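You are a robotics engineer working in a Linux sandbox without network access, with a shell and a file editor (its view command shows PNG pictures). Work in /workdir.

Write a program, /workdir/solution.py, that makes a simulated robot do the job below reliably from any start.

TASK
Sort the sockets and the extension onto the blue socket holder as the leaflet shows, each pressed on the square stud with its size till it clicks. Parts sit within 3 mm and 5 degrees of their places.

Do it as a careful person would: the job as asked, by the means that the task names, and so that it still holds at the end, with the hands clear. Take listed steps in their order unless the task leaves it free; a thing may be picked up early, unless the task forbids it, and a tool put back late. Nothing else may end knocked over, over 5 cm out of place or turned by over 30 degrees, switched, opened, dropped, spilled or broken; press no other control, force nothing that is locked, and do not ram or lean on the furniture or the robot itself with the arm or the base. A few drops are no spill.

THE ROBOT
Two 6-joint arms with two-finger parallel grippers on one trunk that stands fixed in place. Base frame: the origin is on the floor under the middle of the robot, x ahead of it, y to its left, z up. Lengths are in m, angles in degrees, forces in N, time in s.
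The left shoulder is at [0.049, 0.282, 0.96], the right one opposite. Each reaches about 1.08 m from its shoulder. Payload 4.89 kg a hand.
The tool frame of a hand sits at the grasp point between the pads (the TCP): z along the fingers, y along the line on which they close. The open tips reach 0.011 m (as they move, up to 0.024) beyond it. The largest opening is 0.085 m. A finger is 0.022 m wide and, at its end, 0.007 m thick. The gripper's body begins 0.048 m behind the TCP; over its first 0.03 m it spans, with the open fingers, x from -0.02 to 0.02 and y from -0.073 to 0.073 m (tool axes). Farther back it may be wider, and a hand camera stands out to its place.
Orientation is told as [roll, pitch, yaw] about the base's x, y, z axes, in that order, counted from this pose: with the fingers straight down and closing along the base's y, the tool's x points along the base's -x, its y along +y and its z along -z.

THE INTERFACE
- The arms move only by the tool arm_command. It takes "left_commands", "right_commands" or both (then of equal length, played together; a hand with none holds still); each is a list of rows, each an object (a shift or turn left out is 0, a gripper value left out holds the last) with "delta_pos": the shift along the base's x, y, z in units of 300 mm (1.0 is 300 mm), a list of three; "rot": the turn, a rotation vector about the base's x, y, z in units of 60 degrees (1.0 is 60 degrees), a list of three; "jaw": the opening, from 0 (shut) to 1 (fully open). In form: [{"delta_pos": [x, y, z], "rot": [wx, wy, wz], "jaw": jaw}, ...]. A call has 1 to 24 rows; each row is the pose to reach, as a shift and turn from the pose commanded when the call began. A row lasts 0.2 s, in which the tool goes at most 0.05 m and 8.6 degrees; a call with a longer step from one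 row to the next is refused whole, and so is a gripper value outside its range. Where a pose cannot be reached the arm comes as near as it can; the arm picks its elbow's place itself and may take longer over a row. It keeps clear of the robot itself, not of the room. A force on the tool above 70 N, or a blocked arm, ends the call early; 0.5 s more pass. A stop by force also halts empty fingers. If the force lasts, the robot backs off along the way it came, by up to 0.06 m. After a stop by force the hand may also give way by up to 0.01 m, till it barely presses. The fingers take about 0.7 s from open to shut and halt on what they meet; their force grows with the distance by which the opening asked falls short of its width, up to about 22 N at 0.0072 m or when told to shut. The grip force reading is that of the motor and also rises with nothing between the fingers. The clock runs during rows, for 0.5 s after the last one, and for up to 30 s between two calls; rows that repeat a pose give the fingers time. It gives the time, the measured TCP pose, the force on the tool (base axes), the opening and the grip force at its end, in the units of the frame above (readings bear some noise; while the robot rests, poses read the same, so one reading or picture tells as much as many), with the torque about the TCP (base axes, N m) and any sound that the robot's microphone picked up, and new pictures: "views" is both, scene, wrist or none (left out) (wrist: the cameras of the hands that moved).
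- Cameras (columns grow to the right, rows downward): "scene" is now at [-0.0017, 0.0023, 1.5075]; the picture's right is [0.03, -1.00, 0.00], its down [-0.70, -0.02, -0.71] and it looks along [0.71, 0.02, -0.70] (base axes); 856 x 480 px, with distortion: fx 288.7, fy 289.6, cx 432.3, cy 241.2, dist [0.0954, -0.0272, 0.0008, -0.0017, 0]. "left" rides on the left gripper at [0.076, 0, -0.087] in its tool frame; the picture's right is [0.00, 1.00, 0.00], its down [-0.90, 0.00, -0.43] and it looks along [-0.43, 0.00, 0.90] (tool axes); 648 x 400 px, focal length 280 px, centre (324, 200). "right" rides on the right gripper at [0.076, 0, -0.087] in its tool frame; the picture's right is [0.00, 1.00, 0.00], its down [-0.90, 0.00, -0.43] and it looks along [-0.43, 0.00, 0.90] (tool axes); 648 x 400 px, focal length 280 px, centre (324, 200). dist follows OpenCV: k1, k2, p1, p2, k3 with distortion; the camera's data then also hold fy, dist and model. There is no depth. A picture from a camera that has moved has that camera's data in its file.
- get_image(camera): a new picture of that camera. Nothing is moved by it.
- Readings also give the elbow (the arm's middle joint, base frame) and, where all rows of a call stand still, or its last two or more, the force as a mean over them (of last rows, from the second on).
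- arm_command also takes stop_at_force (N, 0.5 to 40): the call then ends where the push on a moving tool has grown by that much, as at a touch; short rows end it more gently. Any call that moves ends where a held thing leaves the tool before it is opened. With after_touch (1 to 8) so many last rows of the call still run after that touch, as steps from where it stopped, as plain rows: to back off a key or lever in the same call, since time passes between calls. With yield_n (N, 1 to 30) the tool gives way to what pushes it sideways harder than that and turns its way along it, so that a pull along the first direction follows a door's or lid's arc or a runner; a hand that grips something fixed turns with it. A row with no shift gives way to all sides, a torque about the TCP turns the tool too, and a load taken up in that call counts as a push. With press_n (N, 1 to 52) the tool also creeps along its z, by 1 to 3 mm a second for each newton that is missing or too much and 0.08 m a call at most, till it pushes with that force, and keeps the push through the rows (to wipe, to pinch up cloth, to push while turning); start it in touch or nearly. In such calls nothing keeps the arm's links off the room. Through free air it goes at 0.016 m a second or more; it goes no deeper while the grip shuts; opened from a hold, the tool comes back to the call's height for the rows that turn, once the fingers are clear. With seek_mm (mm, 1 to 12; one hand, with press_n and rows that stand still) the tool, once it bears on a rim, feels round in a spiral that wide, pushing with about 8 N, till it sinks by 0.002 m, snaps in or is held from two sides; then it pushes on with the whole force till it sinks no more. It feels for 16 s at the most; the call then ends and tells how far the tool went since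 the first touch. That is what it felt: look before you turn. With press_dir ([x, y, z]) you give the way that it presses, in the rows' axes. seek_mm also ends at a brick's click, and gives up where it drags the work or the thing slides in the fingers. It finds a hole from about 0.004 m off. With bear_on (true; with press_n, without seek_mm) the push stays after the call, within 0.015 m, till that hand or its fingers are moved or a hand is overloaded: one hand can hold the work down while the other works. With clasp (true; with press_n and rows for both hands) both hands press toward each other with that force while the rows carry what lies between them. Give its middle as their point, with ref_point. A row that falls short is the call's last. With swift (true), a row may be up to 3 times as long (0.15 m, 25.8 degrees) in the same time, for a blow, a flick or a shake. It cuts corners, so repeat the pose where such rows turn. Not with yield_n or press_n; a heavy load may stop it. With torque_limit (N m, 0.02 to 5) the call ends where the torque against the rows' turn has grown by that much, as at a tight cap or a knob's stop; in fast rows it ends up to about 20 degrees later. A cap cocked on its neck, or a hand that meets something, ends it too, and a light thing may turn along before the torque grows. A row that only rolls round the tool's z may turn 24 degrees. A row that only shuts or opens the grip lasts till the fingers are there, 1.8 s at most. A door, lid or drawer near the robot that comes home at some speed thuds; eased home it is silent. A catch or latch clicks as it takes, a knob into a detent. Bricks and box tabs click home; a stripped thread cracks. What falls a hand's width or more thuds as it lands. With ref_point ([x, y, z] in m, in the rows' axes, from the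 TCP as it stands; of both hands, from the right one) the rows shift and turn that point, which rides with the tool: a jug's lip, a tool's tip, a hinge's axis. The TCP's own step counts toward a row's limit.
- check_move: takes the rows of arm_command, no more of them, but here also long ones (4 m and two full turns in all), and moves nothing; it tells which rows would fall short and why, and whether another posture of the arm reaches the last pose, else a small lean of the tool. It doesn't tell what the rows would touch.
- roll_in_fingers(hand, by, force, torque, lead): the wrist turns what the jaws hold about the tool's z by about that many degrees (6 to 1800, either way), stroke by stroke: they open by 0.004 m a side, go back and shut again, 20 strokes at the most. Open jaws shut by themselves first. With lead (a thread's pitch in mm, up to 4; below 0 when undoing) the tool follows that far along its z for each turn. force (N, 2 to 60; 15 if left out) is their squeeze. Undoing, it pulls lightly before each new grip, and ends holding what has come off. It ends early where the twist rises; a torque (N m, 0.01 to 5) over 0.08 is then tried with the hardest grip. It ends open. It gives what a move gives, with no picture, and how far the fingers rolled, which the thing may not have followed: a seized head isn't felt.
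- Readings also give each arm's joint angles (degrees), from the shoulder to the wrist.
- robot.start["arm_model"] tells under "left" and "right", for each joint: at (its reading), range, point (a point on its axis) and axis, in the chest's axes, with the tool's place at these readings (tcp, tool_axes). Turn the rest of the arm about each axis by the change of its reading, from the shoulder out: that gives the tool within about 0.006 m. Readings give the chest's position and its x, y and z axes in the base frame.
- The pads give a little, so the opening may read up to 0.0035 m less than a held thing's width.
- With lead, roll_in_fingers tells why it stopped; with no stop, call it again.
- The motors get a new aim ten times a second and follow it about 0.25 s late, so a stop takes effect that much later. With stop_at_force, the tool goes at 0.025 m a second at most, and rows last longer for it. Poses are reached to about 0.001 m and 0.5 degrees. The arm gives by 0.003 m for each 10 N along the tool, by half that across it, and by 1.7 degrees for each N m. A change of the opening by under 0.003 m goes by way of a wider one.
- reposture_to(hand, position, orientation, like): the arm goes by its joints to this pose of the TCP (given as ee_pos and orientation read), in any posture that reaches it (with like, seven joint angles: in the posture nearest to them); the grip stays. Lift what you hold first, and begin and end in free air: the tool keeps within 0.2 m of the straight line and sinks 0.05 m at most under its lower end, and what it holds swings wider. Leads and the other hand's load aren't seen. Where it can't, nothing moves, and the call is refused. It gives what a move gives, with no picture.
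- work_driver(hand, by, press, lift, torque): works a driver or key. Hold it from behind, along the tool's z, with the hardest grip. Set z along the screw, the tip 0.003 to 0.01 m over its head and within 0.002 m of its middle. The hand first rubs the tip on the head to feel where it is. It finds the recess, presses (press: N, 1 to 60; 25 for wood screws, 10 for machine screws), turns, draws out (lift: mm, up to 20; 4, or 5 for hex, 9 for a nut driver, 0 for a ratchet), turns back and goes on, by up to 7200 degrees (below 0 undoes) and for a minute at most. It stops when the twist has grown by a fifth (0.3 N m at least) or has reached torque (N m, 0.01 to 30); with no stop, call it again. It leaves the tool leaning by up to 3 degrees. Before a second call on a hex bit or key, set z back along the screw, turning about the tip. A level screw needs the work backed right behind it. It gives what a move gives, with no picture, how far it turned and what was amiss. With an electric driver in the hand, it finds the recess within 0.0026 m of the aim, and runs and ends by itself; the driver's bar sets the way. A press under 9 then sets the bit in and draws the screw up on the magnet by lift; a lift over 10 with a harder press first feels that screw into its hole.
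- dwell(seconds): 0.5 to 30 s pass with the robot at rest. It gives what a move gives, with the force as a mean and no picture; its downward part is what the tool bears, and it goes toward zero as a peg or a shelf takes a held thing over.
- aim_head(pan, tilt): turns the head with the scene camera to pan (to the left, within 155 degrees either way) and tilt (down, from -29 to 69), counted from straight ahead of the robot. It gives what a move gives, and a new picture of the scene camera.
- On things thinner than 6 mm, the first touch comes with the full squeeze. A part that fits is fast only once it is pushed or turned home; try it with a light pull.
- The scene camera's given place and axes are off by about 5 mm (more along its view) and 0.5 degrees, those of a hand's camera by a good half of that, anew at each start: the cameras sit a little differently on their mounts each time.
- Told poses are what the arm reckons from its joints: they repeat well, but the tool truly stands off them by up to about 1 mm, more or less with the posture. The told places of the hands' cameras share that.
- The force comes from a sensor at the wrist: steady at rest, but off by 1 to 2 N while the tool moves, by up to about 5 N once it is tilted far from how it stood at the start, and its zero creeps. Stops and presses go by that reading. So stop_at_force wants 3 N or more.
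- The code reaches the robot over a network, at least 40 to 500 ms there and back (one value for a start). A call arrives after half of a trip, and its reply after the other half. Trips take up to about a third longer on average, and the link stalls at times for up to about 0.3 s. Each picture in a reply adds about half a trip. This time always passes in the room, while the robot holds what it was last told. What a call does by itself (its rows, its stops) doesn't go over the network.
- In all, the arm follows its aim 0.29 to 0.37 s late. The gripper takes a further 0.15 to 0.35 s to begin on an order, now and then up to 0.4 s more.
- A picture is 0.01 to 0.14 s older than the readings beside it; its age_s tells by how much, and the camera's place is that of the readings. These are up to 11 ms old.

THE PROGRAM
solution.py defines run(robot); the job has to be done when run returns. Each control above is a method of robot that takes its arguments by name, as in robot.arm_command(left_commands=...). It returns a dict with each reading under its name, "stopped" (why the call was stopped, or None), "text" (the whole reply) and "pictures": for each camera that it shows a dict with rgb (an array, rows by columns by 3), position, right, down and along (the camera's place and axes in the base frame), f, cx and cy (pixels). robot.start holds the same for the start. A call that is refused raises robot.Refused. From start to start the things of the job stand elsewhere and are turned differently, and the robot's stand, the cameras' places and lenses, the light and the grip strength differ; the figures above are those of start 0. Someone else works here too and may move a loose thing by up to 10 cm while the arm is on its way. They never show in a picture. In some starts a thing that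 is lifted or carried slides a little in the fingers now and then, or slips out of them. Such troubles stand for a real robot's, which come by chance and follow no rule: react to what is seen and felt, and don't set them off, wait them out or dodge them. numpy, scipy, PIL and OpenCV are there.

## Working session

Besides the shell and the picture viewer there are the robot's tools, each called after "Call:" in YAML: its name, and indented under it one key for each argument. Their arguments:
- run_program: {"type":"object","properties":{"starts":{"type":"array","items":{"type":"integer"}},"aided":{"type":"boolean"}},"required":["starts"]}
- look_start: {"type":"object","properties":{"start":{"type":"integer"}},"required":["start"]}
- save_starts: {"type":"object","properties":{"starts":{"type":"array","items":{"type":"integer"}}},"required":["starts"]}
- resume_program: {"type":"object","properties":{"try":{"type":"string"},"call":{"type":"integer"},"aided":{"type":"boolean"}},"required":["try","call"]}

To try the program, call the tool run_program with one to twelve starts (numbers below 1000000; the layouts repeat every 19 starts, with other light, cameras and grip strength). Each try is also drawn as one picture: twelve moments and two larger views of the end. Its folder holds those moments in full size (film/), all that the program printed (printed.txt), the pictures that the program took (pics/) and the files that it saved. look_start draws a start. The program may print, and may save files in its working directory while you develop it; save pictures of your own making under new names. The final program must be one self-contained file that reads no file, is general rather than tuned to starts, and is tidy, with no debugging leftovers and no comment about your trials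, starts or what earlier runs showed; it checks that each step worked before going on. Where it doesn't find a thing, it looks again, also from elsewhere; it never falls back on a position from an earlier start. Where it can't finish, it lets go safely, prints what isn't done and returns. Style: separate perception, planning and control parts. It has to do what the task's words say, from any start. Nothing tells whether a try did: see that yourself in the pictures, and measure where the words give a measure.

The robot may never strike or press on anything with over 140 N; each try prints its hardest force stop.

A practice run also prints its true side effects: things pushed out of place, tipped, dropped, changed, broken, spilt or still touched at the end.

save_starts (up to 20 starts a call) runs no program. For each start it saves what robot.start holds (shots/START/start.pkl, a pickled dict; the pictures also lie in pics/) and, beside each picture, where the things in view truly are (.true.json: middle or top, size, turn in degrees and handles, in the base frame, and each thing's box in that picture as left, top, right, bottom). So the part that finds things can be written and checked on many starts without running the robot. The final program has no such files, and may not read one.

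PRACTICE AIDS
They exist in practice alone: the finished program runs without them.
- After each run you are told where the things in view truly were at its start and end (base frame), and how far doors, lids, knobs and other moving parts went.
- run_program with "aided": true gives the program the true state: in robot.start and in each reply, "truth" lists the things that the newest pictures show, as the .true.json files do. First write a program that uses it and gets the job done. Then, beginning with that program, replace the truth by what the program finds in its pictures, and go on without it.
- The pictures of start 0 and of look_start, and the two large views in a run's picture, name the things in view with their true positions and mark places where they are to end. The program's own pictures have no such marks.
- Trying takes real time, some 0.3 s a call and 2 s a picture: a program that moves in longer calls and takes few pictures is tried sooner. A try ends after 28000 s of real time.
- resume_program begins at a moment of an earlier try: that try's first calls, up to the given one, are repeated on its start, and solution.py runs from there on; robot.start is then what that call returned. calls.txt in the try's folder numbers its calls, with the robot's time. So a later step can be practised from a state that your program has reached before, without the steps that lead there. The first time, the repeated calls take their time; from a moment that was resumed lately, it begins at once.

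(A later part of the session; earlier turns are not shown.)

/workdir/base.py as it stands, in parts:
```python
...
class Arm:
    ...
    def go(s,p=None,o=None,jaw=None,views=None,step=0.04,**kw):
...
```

View /workdir/pics/a.png

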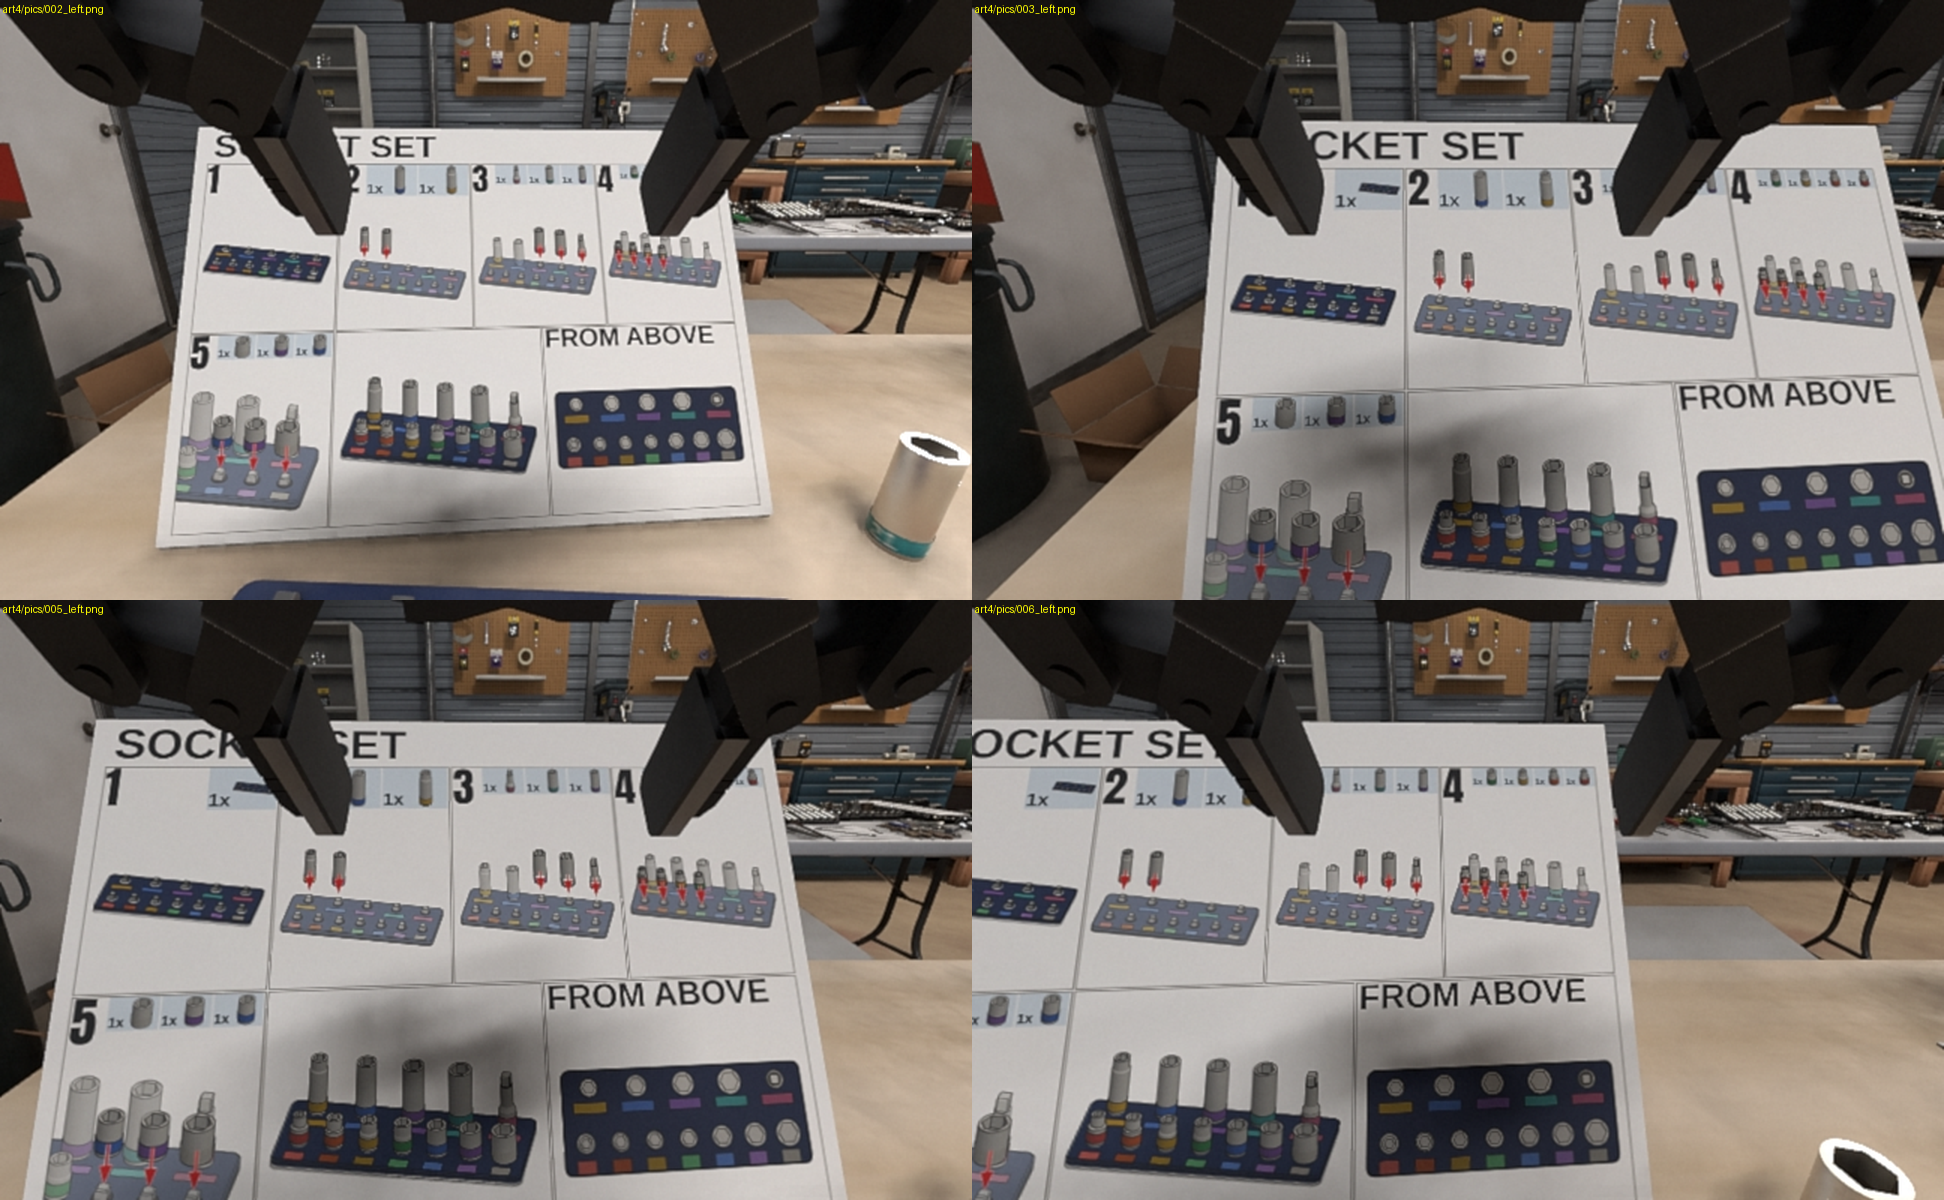

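View /workdir/pics/b.png

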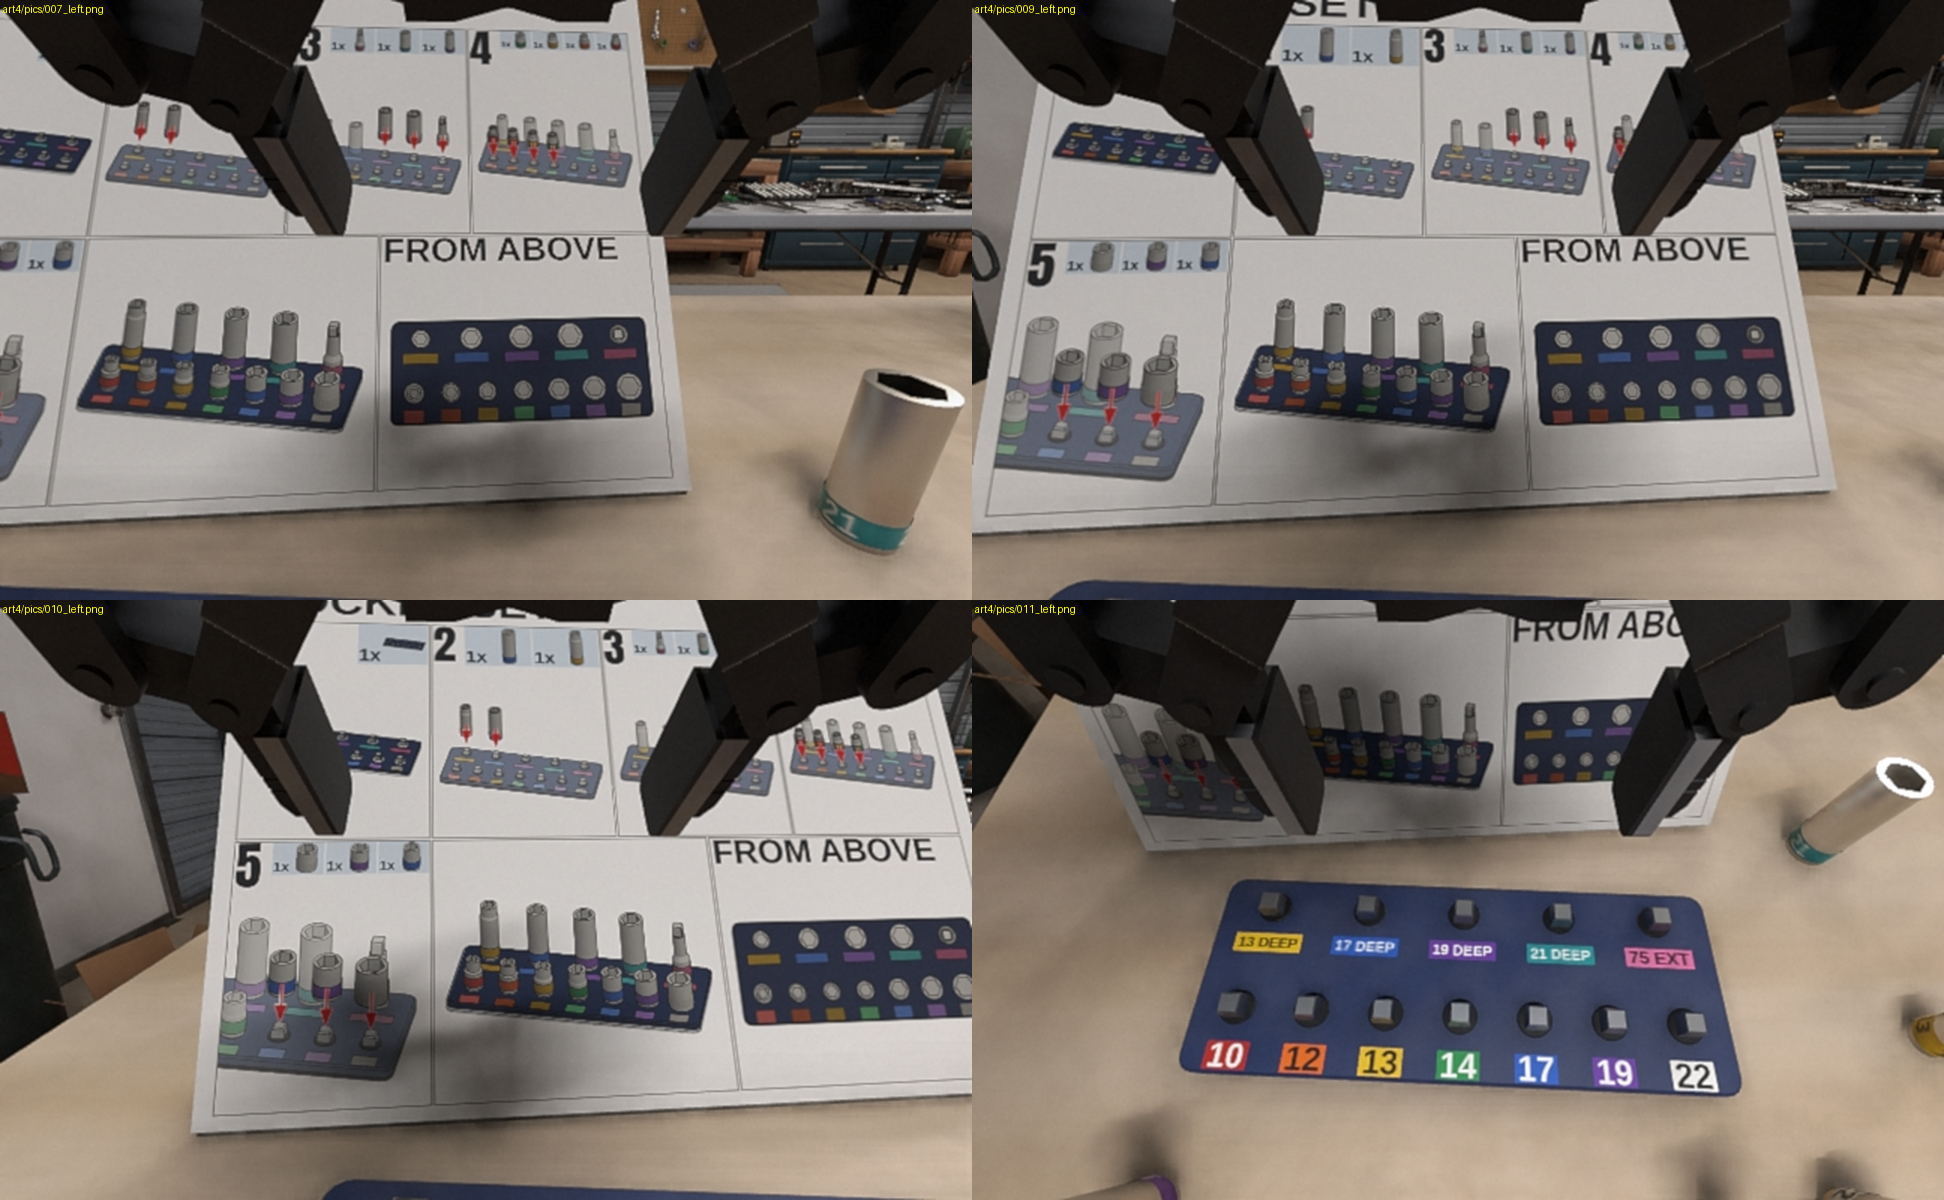

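View /workdir/pics/c.png

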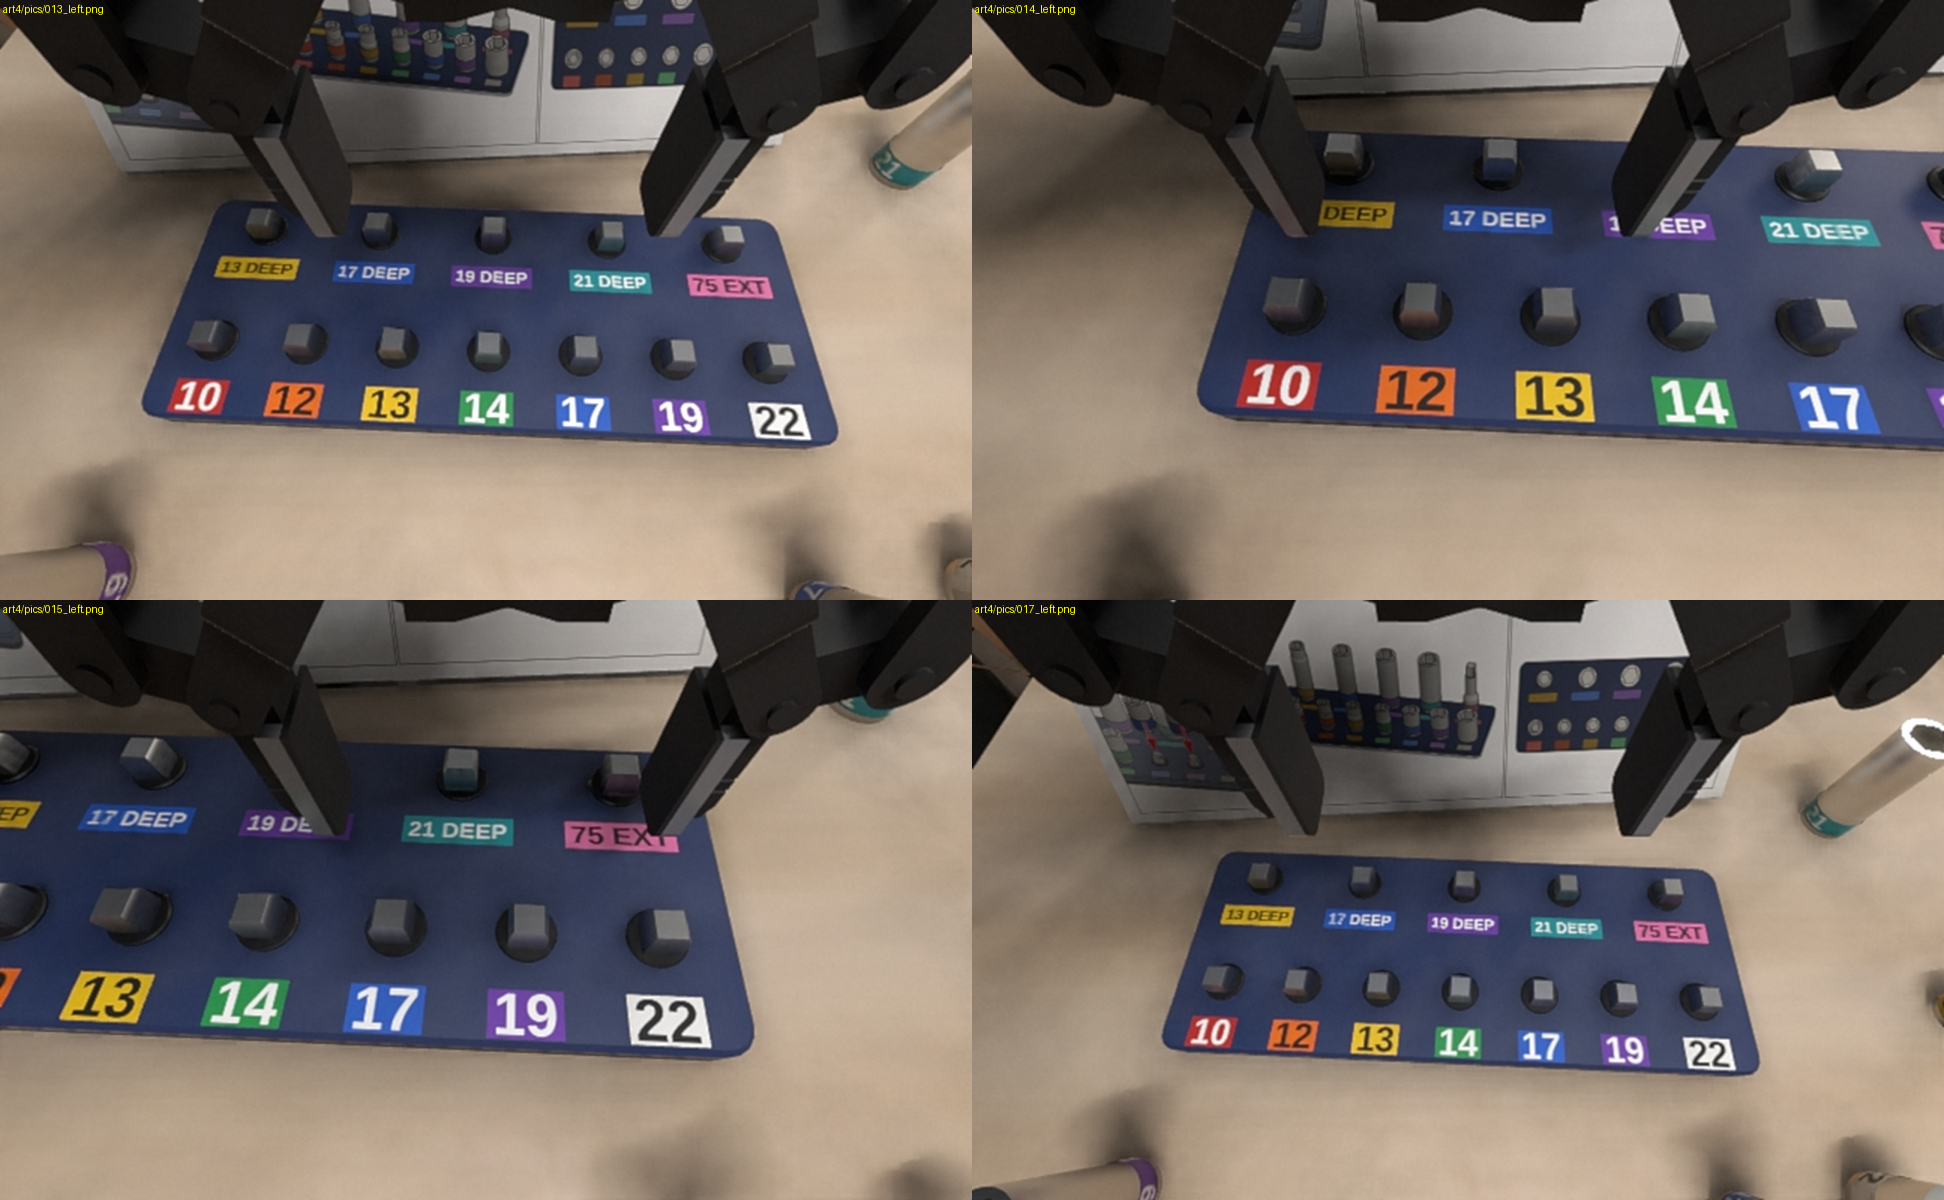

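View /workdir/pics/d.png

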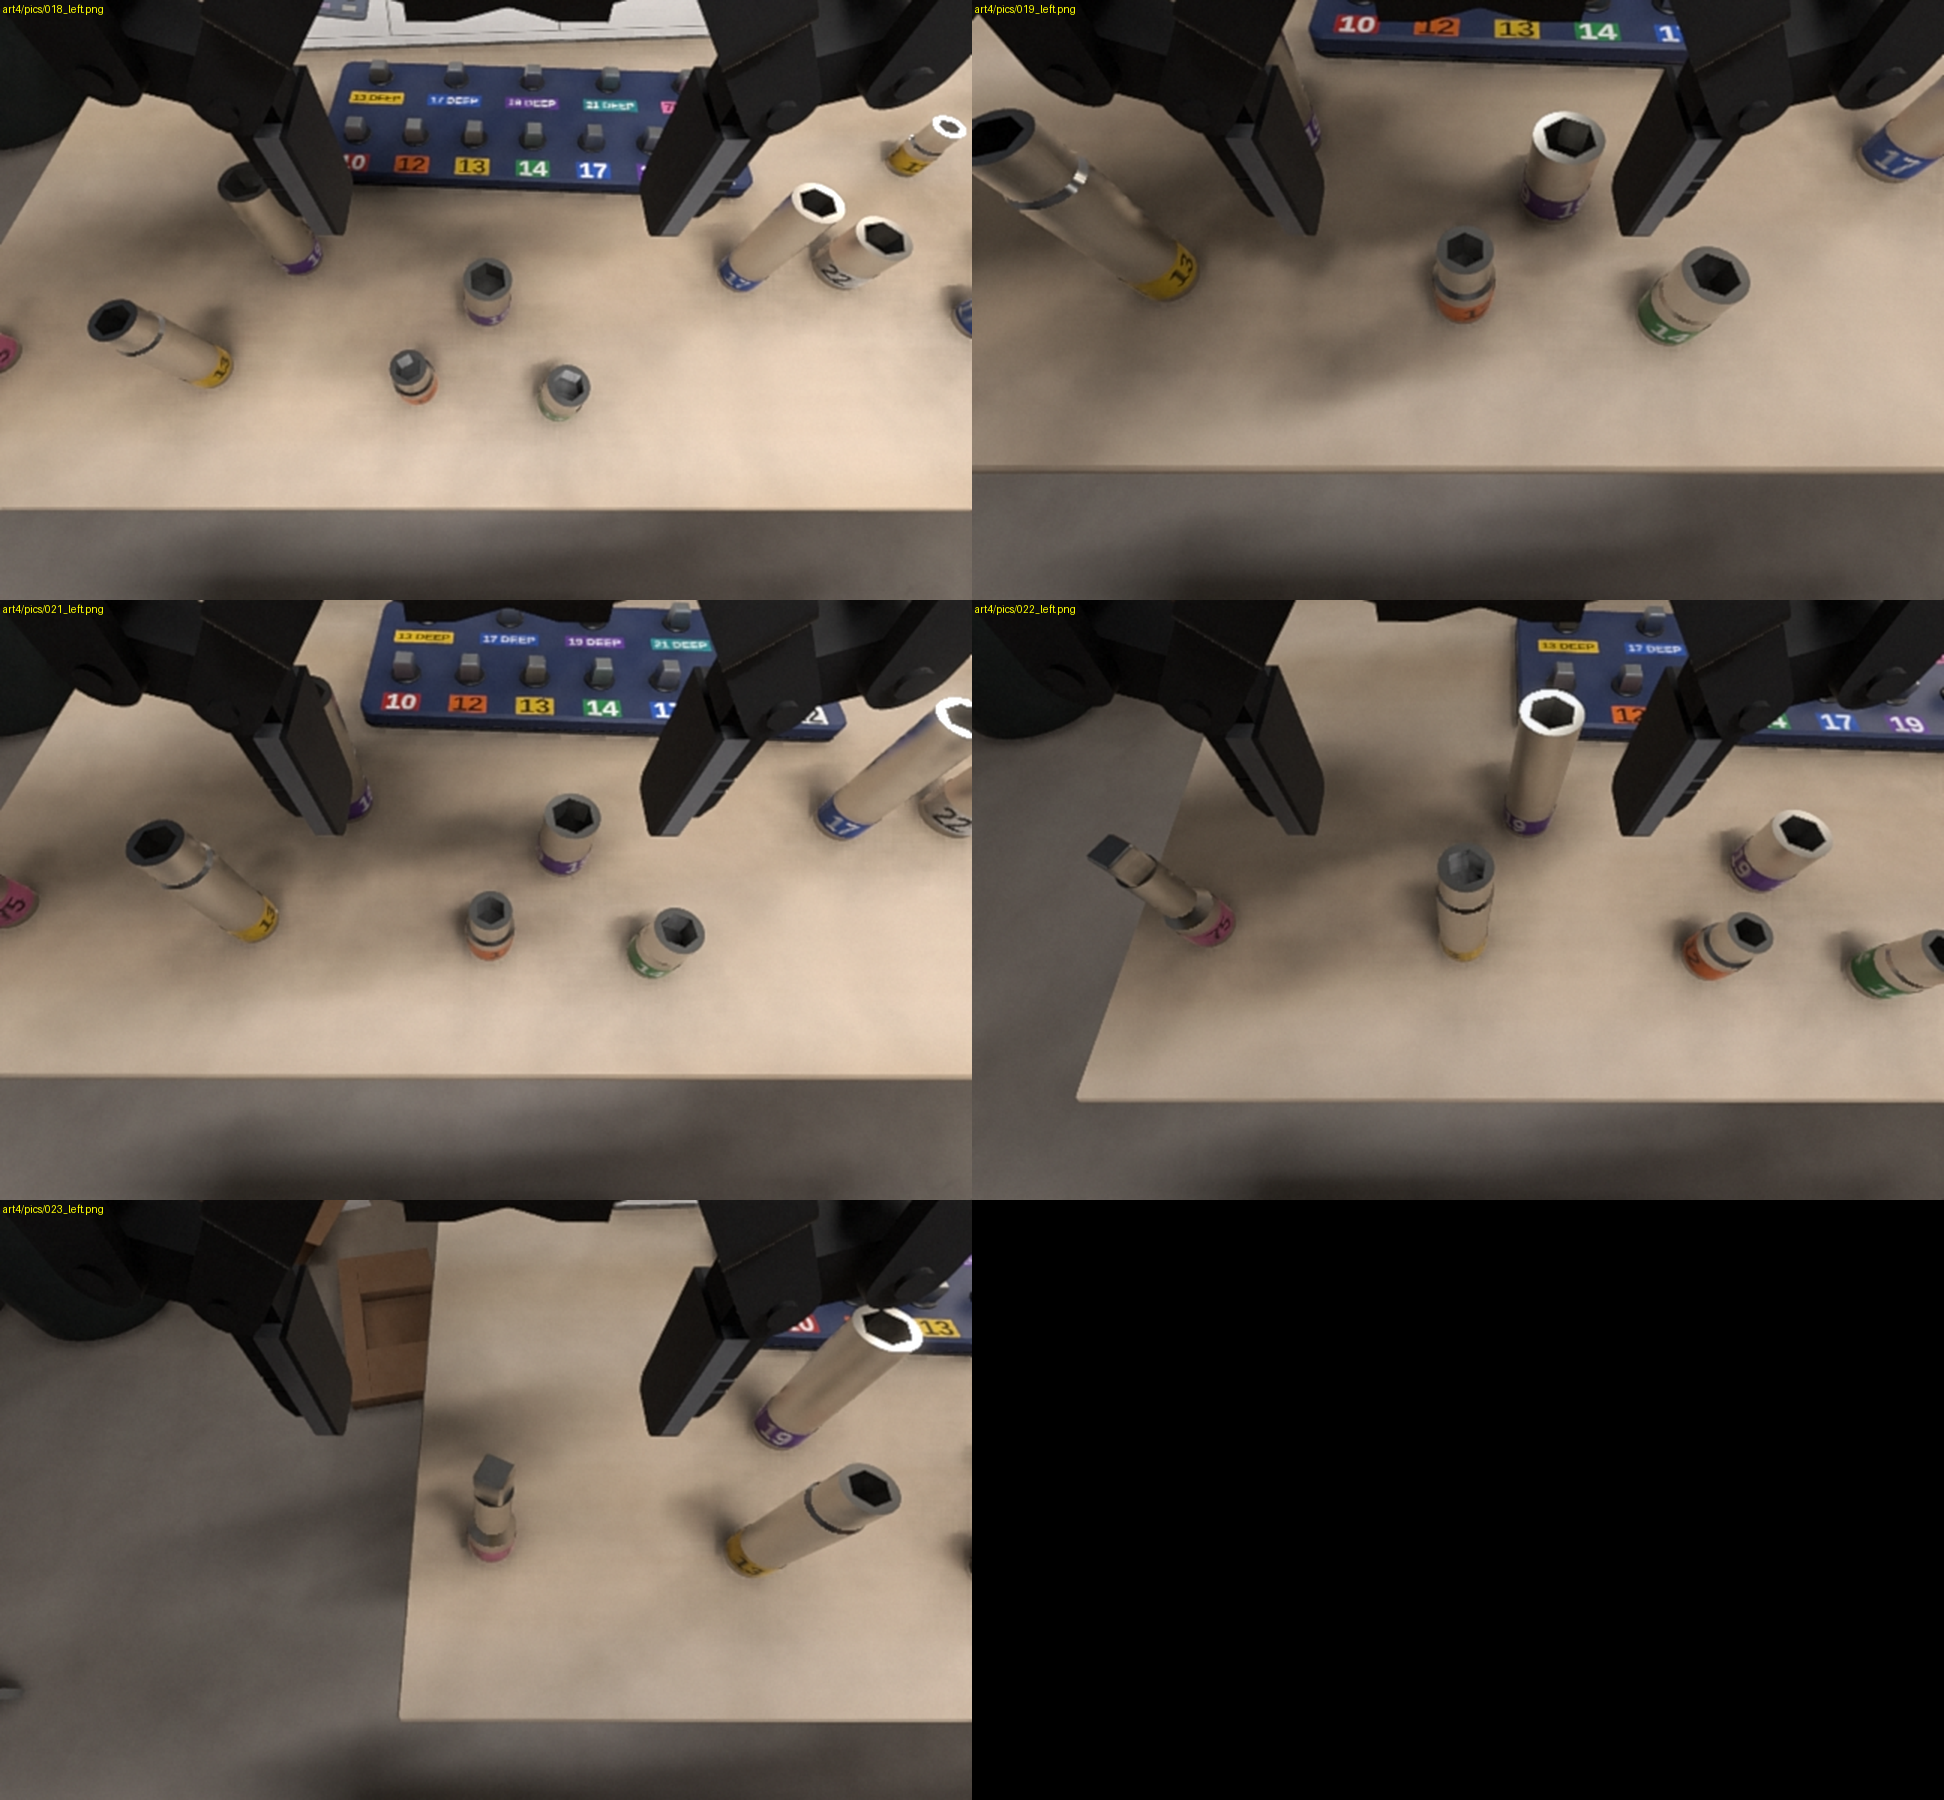

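```bash
cd /workdir; cat > tl.py <<'E'
import json, numpy as np, cv2
from PIL import Image
def load(f):
    f=f[:-4] if f.endswith('.png') else f
    d=json.load(open(f+'.json'))
    for k in ('position','right','down','along'): d[k]=np.array(d[k])
    d['rgb']=np.array(Image.open(f+'.png').convert('RGB'))
    return d
def proj(c,P):
    Q=(np.asarray(P)-c['position'])@np.array([c['right'],c['down'],c['along']]).T
    x=Q[...,0]/Q[...,2]; y=Q[...,1]/Q[...,2]
    if 'dist' in c:
        k1,k2,p1,p2,k3=c['dist']; r=x*x+y*y; g=1+k1*r+k2*r*r
        x,y=x*g+2*p1*x*y+p2*(r+2*x*x), y*g+p1*(r+2*y*y)+2*p2*x*y
    return np.stack([c['f']*x+c['cx'],c.get('fy',c['f'])*y+c['cy']],-1)
def rect(c,ctr,yaw,z,w,h,res):
    u=(np.arange(int(w/res))+.5)*res-w/2; v=h/2-(np.arange(int(h/res))+.5)*res
    U,V=np.meshgrid(u,v); a=np.radians(yaw)
    P=np.stack([ctr[0]+U*np.cos(a)-V*np.sin(a),ctr[1]+U*np.sin(a)+V*np.cos(a),np.full_like(U,z)],-1)
    q=proj(c,P).astype(np.float32)
    return cv2.remap(c['rgb'],q[...,0]-.5,q[...,1]-.5,cv2.INTER_CUBIC)
E
python3 -c "
from tl import *
ims=[]
for n in ['013','017','014']:
    c=load(f'runs/003_start4/pics/{n}_left')
    im=rect(c,[.694,.046],-92,.750,.36,.14,.0002)
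    for i in range(0,1800,50): cv2.line(im,(i,0),(i,8 if i%250!=150 else 20),(255,0,0))
    for i in range(0,700,50): cv2.line(im,(0,i),(8 if i%250!=100 else 20,i),(255,0,0))
    ims.append(im)
Image.fromarray(np.vstack(ims[:2])).save('pics/a.png')
c=load('runs/003_start4/pics/007_left')
im=Image.fromarray(c['rgb']).rotate(180).crop((250,200,450,295)).resize((1600,760),Image.LANCZOS); im.save('pics/b.png')
"
```

```text
(no output)
```

View /workdir/pics/a.png

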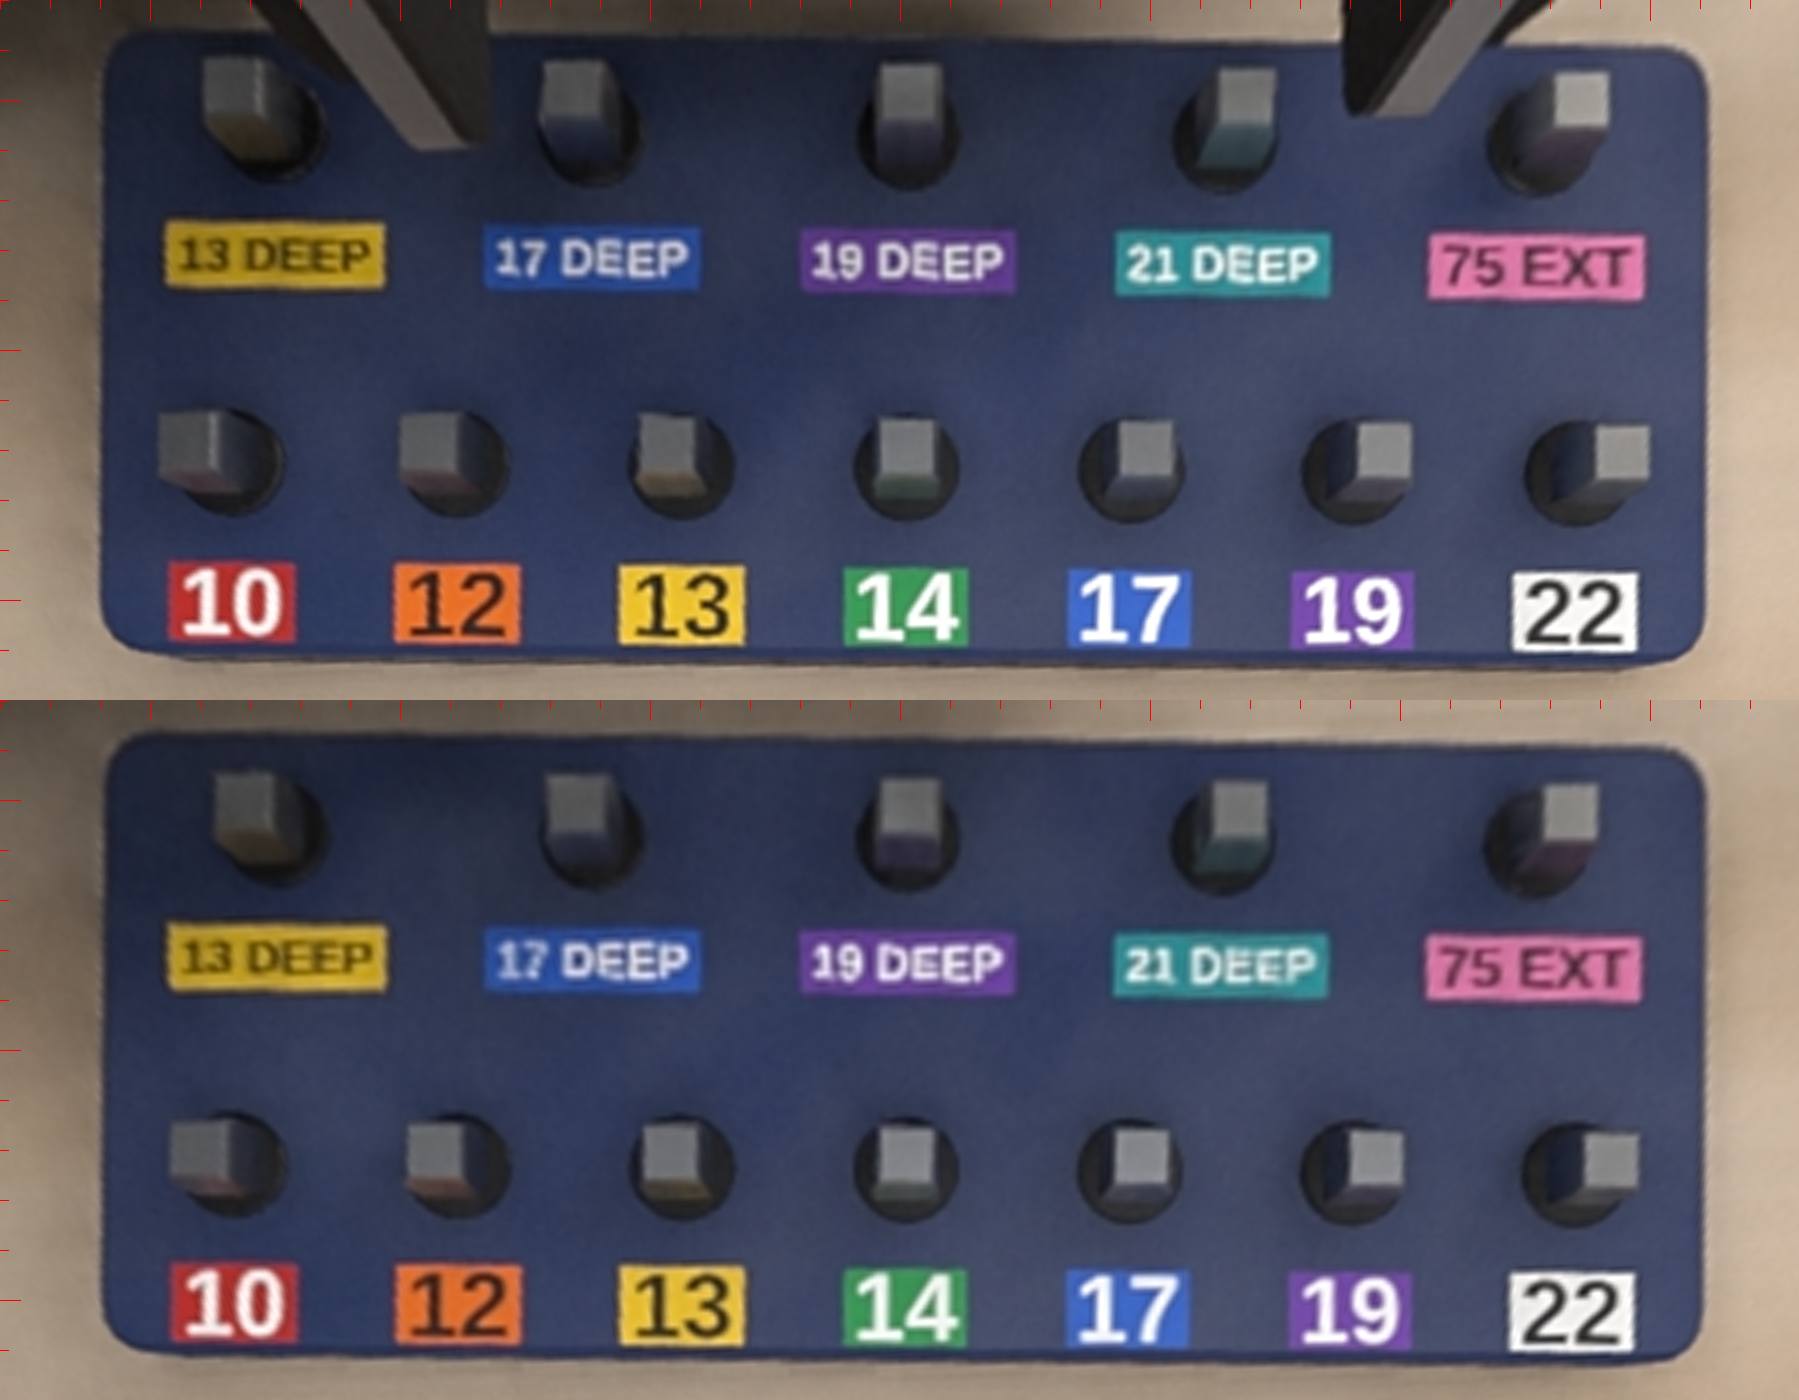

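View /workdir/pics/b.png

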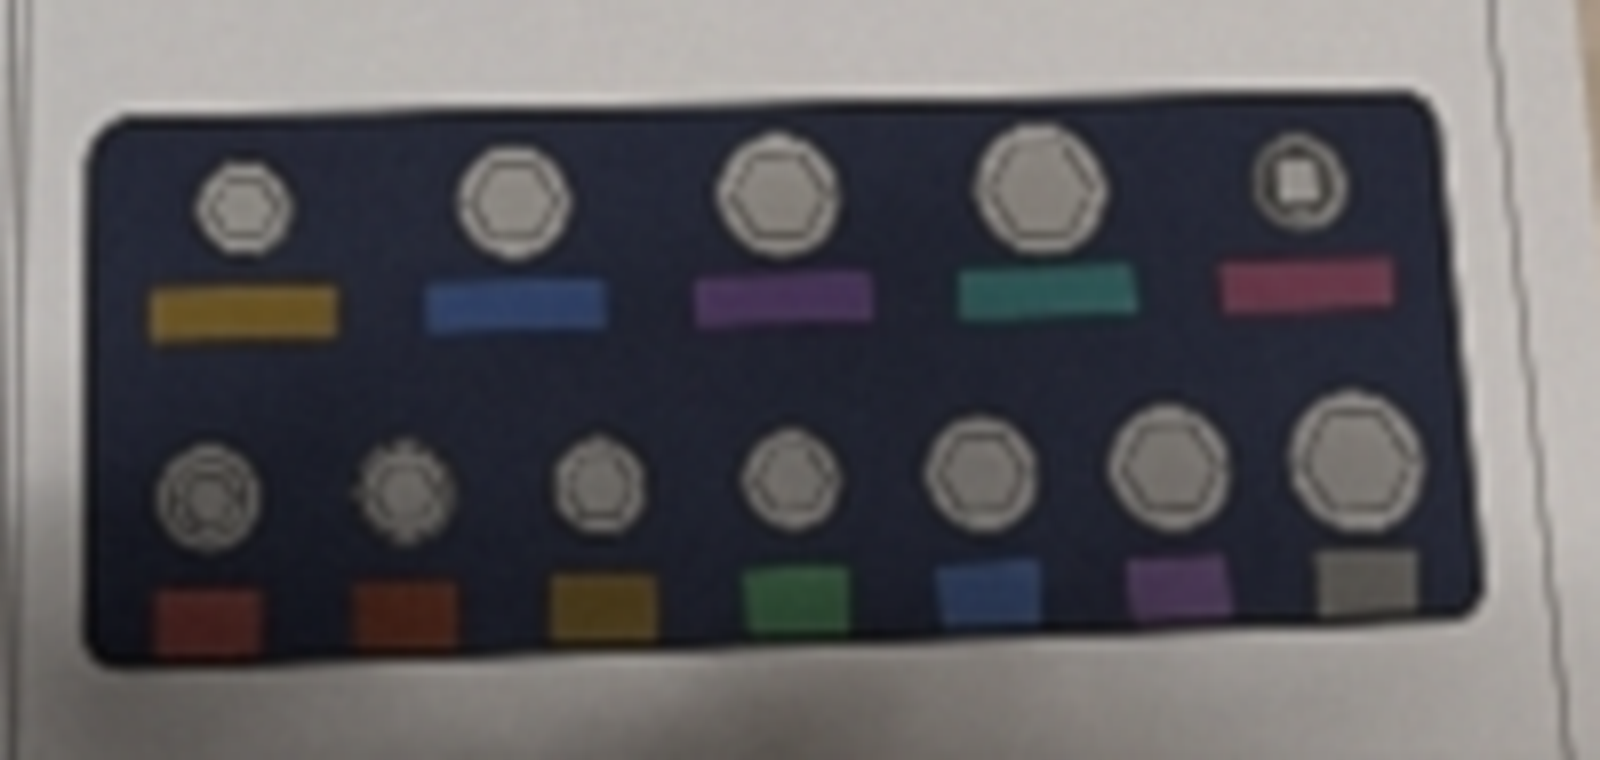

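```bash
cd /workdir; cat base.py > solution.py; cat >> solution.py <<'E'
def run(robot):
    L=Arm(robot,'left'); Rr=Arm(robot,'right')
    def look(A,p,o):
        r=A.go(p,o,views='wrist'); print(p,o,r[A.side+'_ee_pos'],r[A.side+'_orientation'])
    Rr.go([0.55,-0.45,1.05])
    for yaw in (-80,-40,0,40,80):
        a=np.radians(yaw)
        look(L,[0.68+.02*np.cos(a),0.046+.02*np.sin(a),0.86],[0,0,yaw])
    for xy in [(.486,.122),(.477,.04),(.538,.081),(.496,.246),(.574,.208),(.504,.378)]:
        look(L,[xy[0]+.076,xy[1],.845],[0,0,0])
        for yaw in (-90,0,90,165):
            a=np.radians(yaw)
            look(L,[xy[0]-.02*np.cos(a),xy[1]-.02*np.sin(a),.845],[0,0,yaw])
        L.go(None,[0,0,80])
    L.go([.55,.4,1.0],[0,0,0])
    for xy in [(.577,-.269),(.659,-.24),(.528,-.23),(.567,-.156),(.561,-.087),(.796,-.215)]:
        look(Rr,[xy[0]+.076,xy[1],.845],[0,0,0])
        for yaw in (-90,0,90):
            a=np.radians(yaw)
            look(Rr,[xy[0]-.02*np.cos(a),xy[1]-.02*np.sin(a),.845],[0,0,yaw])
E
```

```text
(no output)
```

Call:
run_program:
  starts: [4]

```text
start 4: the program ran to its end; ended at 224 s after 67 calls; force stops 0; side effects: none; picture: runs/004_start4/film.png
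truly, at the start (base frame, m): socket holder middle [0.694, 0.046, 0.753], turned -92.0 degrees; banded short socket middle [0.577, -0.269, 0.759], turned 177.0 degrees; banded short socket middle [0.486, 0.122, 0.759], turned -179.0 degrees; banded short socket middle [0.659, -0.24, 0.759], turned -100.0 degrees; banded short socket middle [0.477, 0.04, 0.759], turned 126.0 degrees; banded short socket middle [0.528, -0.23, 0.759], turned 170.0 degrees; banded short socket middle [0.538, 0.081, 0.759], turned 65.0 degrees; banded short socket middle [0.567, -0.156, 0.759], turned -19.0 degrees; banded deep socket middle [0.496, 0.246, 0.778], turned 111.0 degrees; banded deep socket middle [0.561, -0.087, 0.778], turned -9.0 degrees; banded deep socket middle [0.574, 0.208, 0.778], turned -12.0 degrees; banded deep socket middle [0.796, -0.215, 0.778], turned -43.0 degrees; banded short extension middle [0.504, 0.378, 0.777], turned -27.0 degrees; maxi fuse middle [0.704, -0.48, 0.765], turned -90.0 degrees; maxi fuse middle [0.658, -0.48, 0.765], turned -90.0 degrees; maxi fuse middle [0.612, -0.48, 0.765], turned -90.0 degrees
truly, at the end (base frame, m): socket holder middle [0.694, 0.046, 0.753], turned -92.0 degrees; banded short socket middle [0.577, -0.269, 0.759], turned 177.0 degrees; banded short socket middle [0.486, 0.122, 0.759], turned -179.0 degrees; banded short socket middle [0.659, -0.24, 0.759], turned -100.0 degrees; banded short socket middle [0.477, 0.04, 0.759], turned 126.0 degrees; banded short socket middle [0.528, -0.23, 0.759], turned 170.0 degrees; banded short socket middle [0.538, 0.081, 0.759], turned 65.0 degrees; banded short socket middle [0.567, -0.156, 0.759], turned -19.0 degrees; banded deep socket middle [0.496, 0.246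, 0.778], turned 111.0 degrees; banded deep socket middle [0.561, -0.087, 0.778], turned -9.0 degrees; banded deep socket middle [0.574, 0.208, 0.778], turned -12.0 degrees; banded deep socket middle [0.796, -0.215, 0.778], turned -43.0 degrees; banded short extension middle [0.504, 0.378, 0.777], turned -27.0 degrees; maxi fuse middle [0.704, -0.48, 0.765], turned -90.0 degrees; maxi fuse middle [0.658, -0.48, 0.765], turned -90.0 degrees; wooden fuse block middle [0.635, -0.48, 0.75], turned -90.0 degrees
loat64(0.5233185165257813), np.float64(0.3728236190979496), 0.845] [0, 0, 165] [0.5209, 0.3722, 0.8452] [0.7, 0.1, 147.1]
[0.6529999999999999, -0.269, 0.845] [0, 0, 0] [0.6525, -0.2686, 0.8448] [0.0, -0.1, 0.0]
[np.float64(0.577), np.float64(-0.24900000000000003), 0.845] [0, 0, -90] [0.5768, -0.2489, 0.8453] [0.1, -0.1, -89.9]
[np.float64(0.5569999999999999), np.float64(-0.269), 0.845] [0, 0, 0] [0.5565, -0.2689, 0.845] [0.0, 0.0, 0.0]
[np.float64(0.577), np.float64(-0.28900000000000003), 0.845] [0, 0, 90] [0.5768, -0.2893, 0.8452] [0.1, 0.0, 90.0]
[0.735, -0.24, 0.845] [0, 0, 0] [0.7345, -0.2398, 0.8446] [0.0, 0.0, 0.0]
[np.float64(0.659), np.float64(-0.22), 0.845] [0, 0, -90] [0.659, -0.2199, 0.8447] [0.1, 0.0, -89.9]
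[np.float64(0.639), np.float64(-0.24), 0.845] [0, 0, 0] [0.6391, -0.2395, 0.8446] [0.1, -0.1, -0.1]
[np.float64(0.659), np.float64(-0.26), 0.845] [0, 0, 90] [0.6589, -0.26, 0.8451] [0.1, -0.1, 89.9]
[0.604, -0.23, 0.845] [0, 0, 0] [0.604, -0.2298, 0.8449] [-0.1, -0.1, 0.0]
[np.float64(0.528), np.float64(-0.21000000000000002), 0.845] [0, 0, -90] [0.528, -0.2099, 0.8453] [0.2, 0.2, -89.9]
[np.float64(0.508), np.float64(-0.23), 0.845] [0, 0, 0] [0.5075, -0.2305, 0.8451] [0.2, -0.2, 0.2]
[np.float64(0.528), np.float64(-0.25), 0.845] [0, 0, 90] [0.5283, -0.2498, 0.8448] [0.1, 0.0, 89.9]
[0.6429999999999999, -0.156, 0.845] [0, 0, 0] [0.6423, -0.1561, 0.8447] [-0.2, 0.1, -0.1]
[np.float64(0.567), np.float64(-0.136), 0.845] [0, 0, -90] [0.567, -0.1362, 0.8453] [0.2, -0.1, -89.9]
[np.float64(0.5469999999999999), np.float64(-0.156), 0.845] [0, 0, 0] [0.5465, -0.1563, 0.8446] [0.0, 0.0, -0.2]
[np.float64(0.567), np.float64(-0.176), 0.845] [0, 0, 90] [0.5668, -0.1757, 0.8446] [-0.1, 0.0, 90.2]
[0.637, -0.087, 0.845] [0, 0, 0] [0.6372, -0.087, 0.845] [-0.2, 0.1, 0.1]
[np.float64(0.561), np.float64(-0.06699999999999999), 0.845] [0, 0, -90] [0.5608, -0.0673, 0.8449] [0.1, -0.1, -90.1]
[np.float64(0.541), np.float64(-0.087), 0.845] [0, 0, 0] [0.5408, -0.0868, 0.8452] [0.1, 0.1, 0.2]
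[np.float64(0.561), np.float64(-0.107), 0.845] [0, 0, 90] [0.5611, -0.1072, 0.8452] [-0.1, 0.0, 89.9]
[0.872, -0.215, 0.845] [0, 0, 0] [0.872, -0.2151, 0.8443] [0.0, 0.0, 0.0]
[np.float64(0.796), np.float64(-0.195), 0.845] [0, 0, -90] [0.7961, -0.1947, 0.8449] [0.1, 0.0, -89.9]
[np.float64(0.776), np.float64(-0.215), 0.845] [0, 0, 0] [0.7763, -0.2149, 0.8447] [0.1, -0.1, 0.0]
[np.float64(0.796), np.float64(-0.235), 0.845] [0, 0, 90] [0.7958, -0.2351, 0.8456] [-0.1, -0.1, 89.9]
```

```bash
cd /workdir; cat > look4.py <<'E'
from tl import *
import glob
P={'s10':(.577,-.269,177,.038,.023),'s12':(.486,.122,-179,.038,.023),'s13':(.659,-.24,-100,.038,.023),'s14':(.477,.04,126,.038,.023),'s17':(.528,-.23,170,.038,.025),'s19':(.538,.081,65,.038,.028),'s22':(.567,-.156,-19,.038,.032),
'd13':(.496,.246,111,.077,.023),'d17':(.561,-.087,-9,.077,.025),'d19':(.574,.208,-12,.077,.028),'d21':(.796,-.215,-43,.077,.030),'ext':(.504,.378,-27,.075,.023)}
F=[f for f in sorted(glob.glob('runs/004_start4/pics/*.png')) if not f.split('/')[-1].startswith('000')]
views={}
i=5
for n in ['s12','s14','s19','d13','d19','ext']: views[n]=F[i:i+5]; i+=5
for n in ['s10','s13','s17','s22','d17','d21']: views[n]=F[i:i+4]; i+=4
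if __name__=='__main__':
  for k,names in enumerate([list(P)[:6],list(P)[6:]]):
    W=np.zeros((6*300,5*300,3),np.uint8)
    for r,n in enumerate(names):
        x,y,yaw,h,d=P[n]
        for j,f in enumerate(views[n]):
            c=load(f); q=proj(c,[x,y,.74+h*(0.5 if j else 1)]); s=(50 if h<.05 else 75) if j else (30 if h<.05 else 42)
            im=cv2.getRectSubPix(c['rgb'],(2*s,2*s),tuple(q))[::-1,::-1]
            W[r*300:r*300+300,j*300:j*300+300]=cv2.resize(im,(300,300),interpolation=cv2.INTER_CUBIC)
        cv2.putText(W,n+' %d'%yaw,(0,r*300+20),0,.7,(255,0,0),2)
    Image.fromarray(W).save('pics/%s.png'%'ab'[k])
E
python3 look4.py
```

```text
(no output)
```

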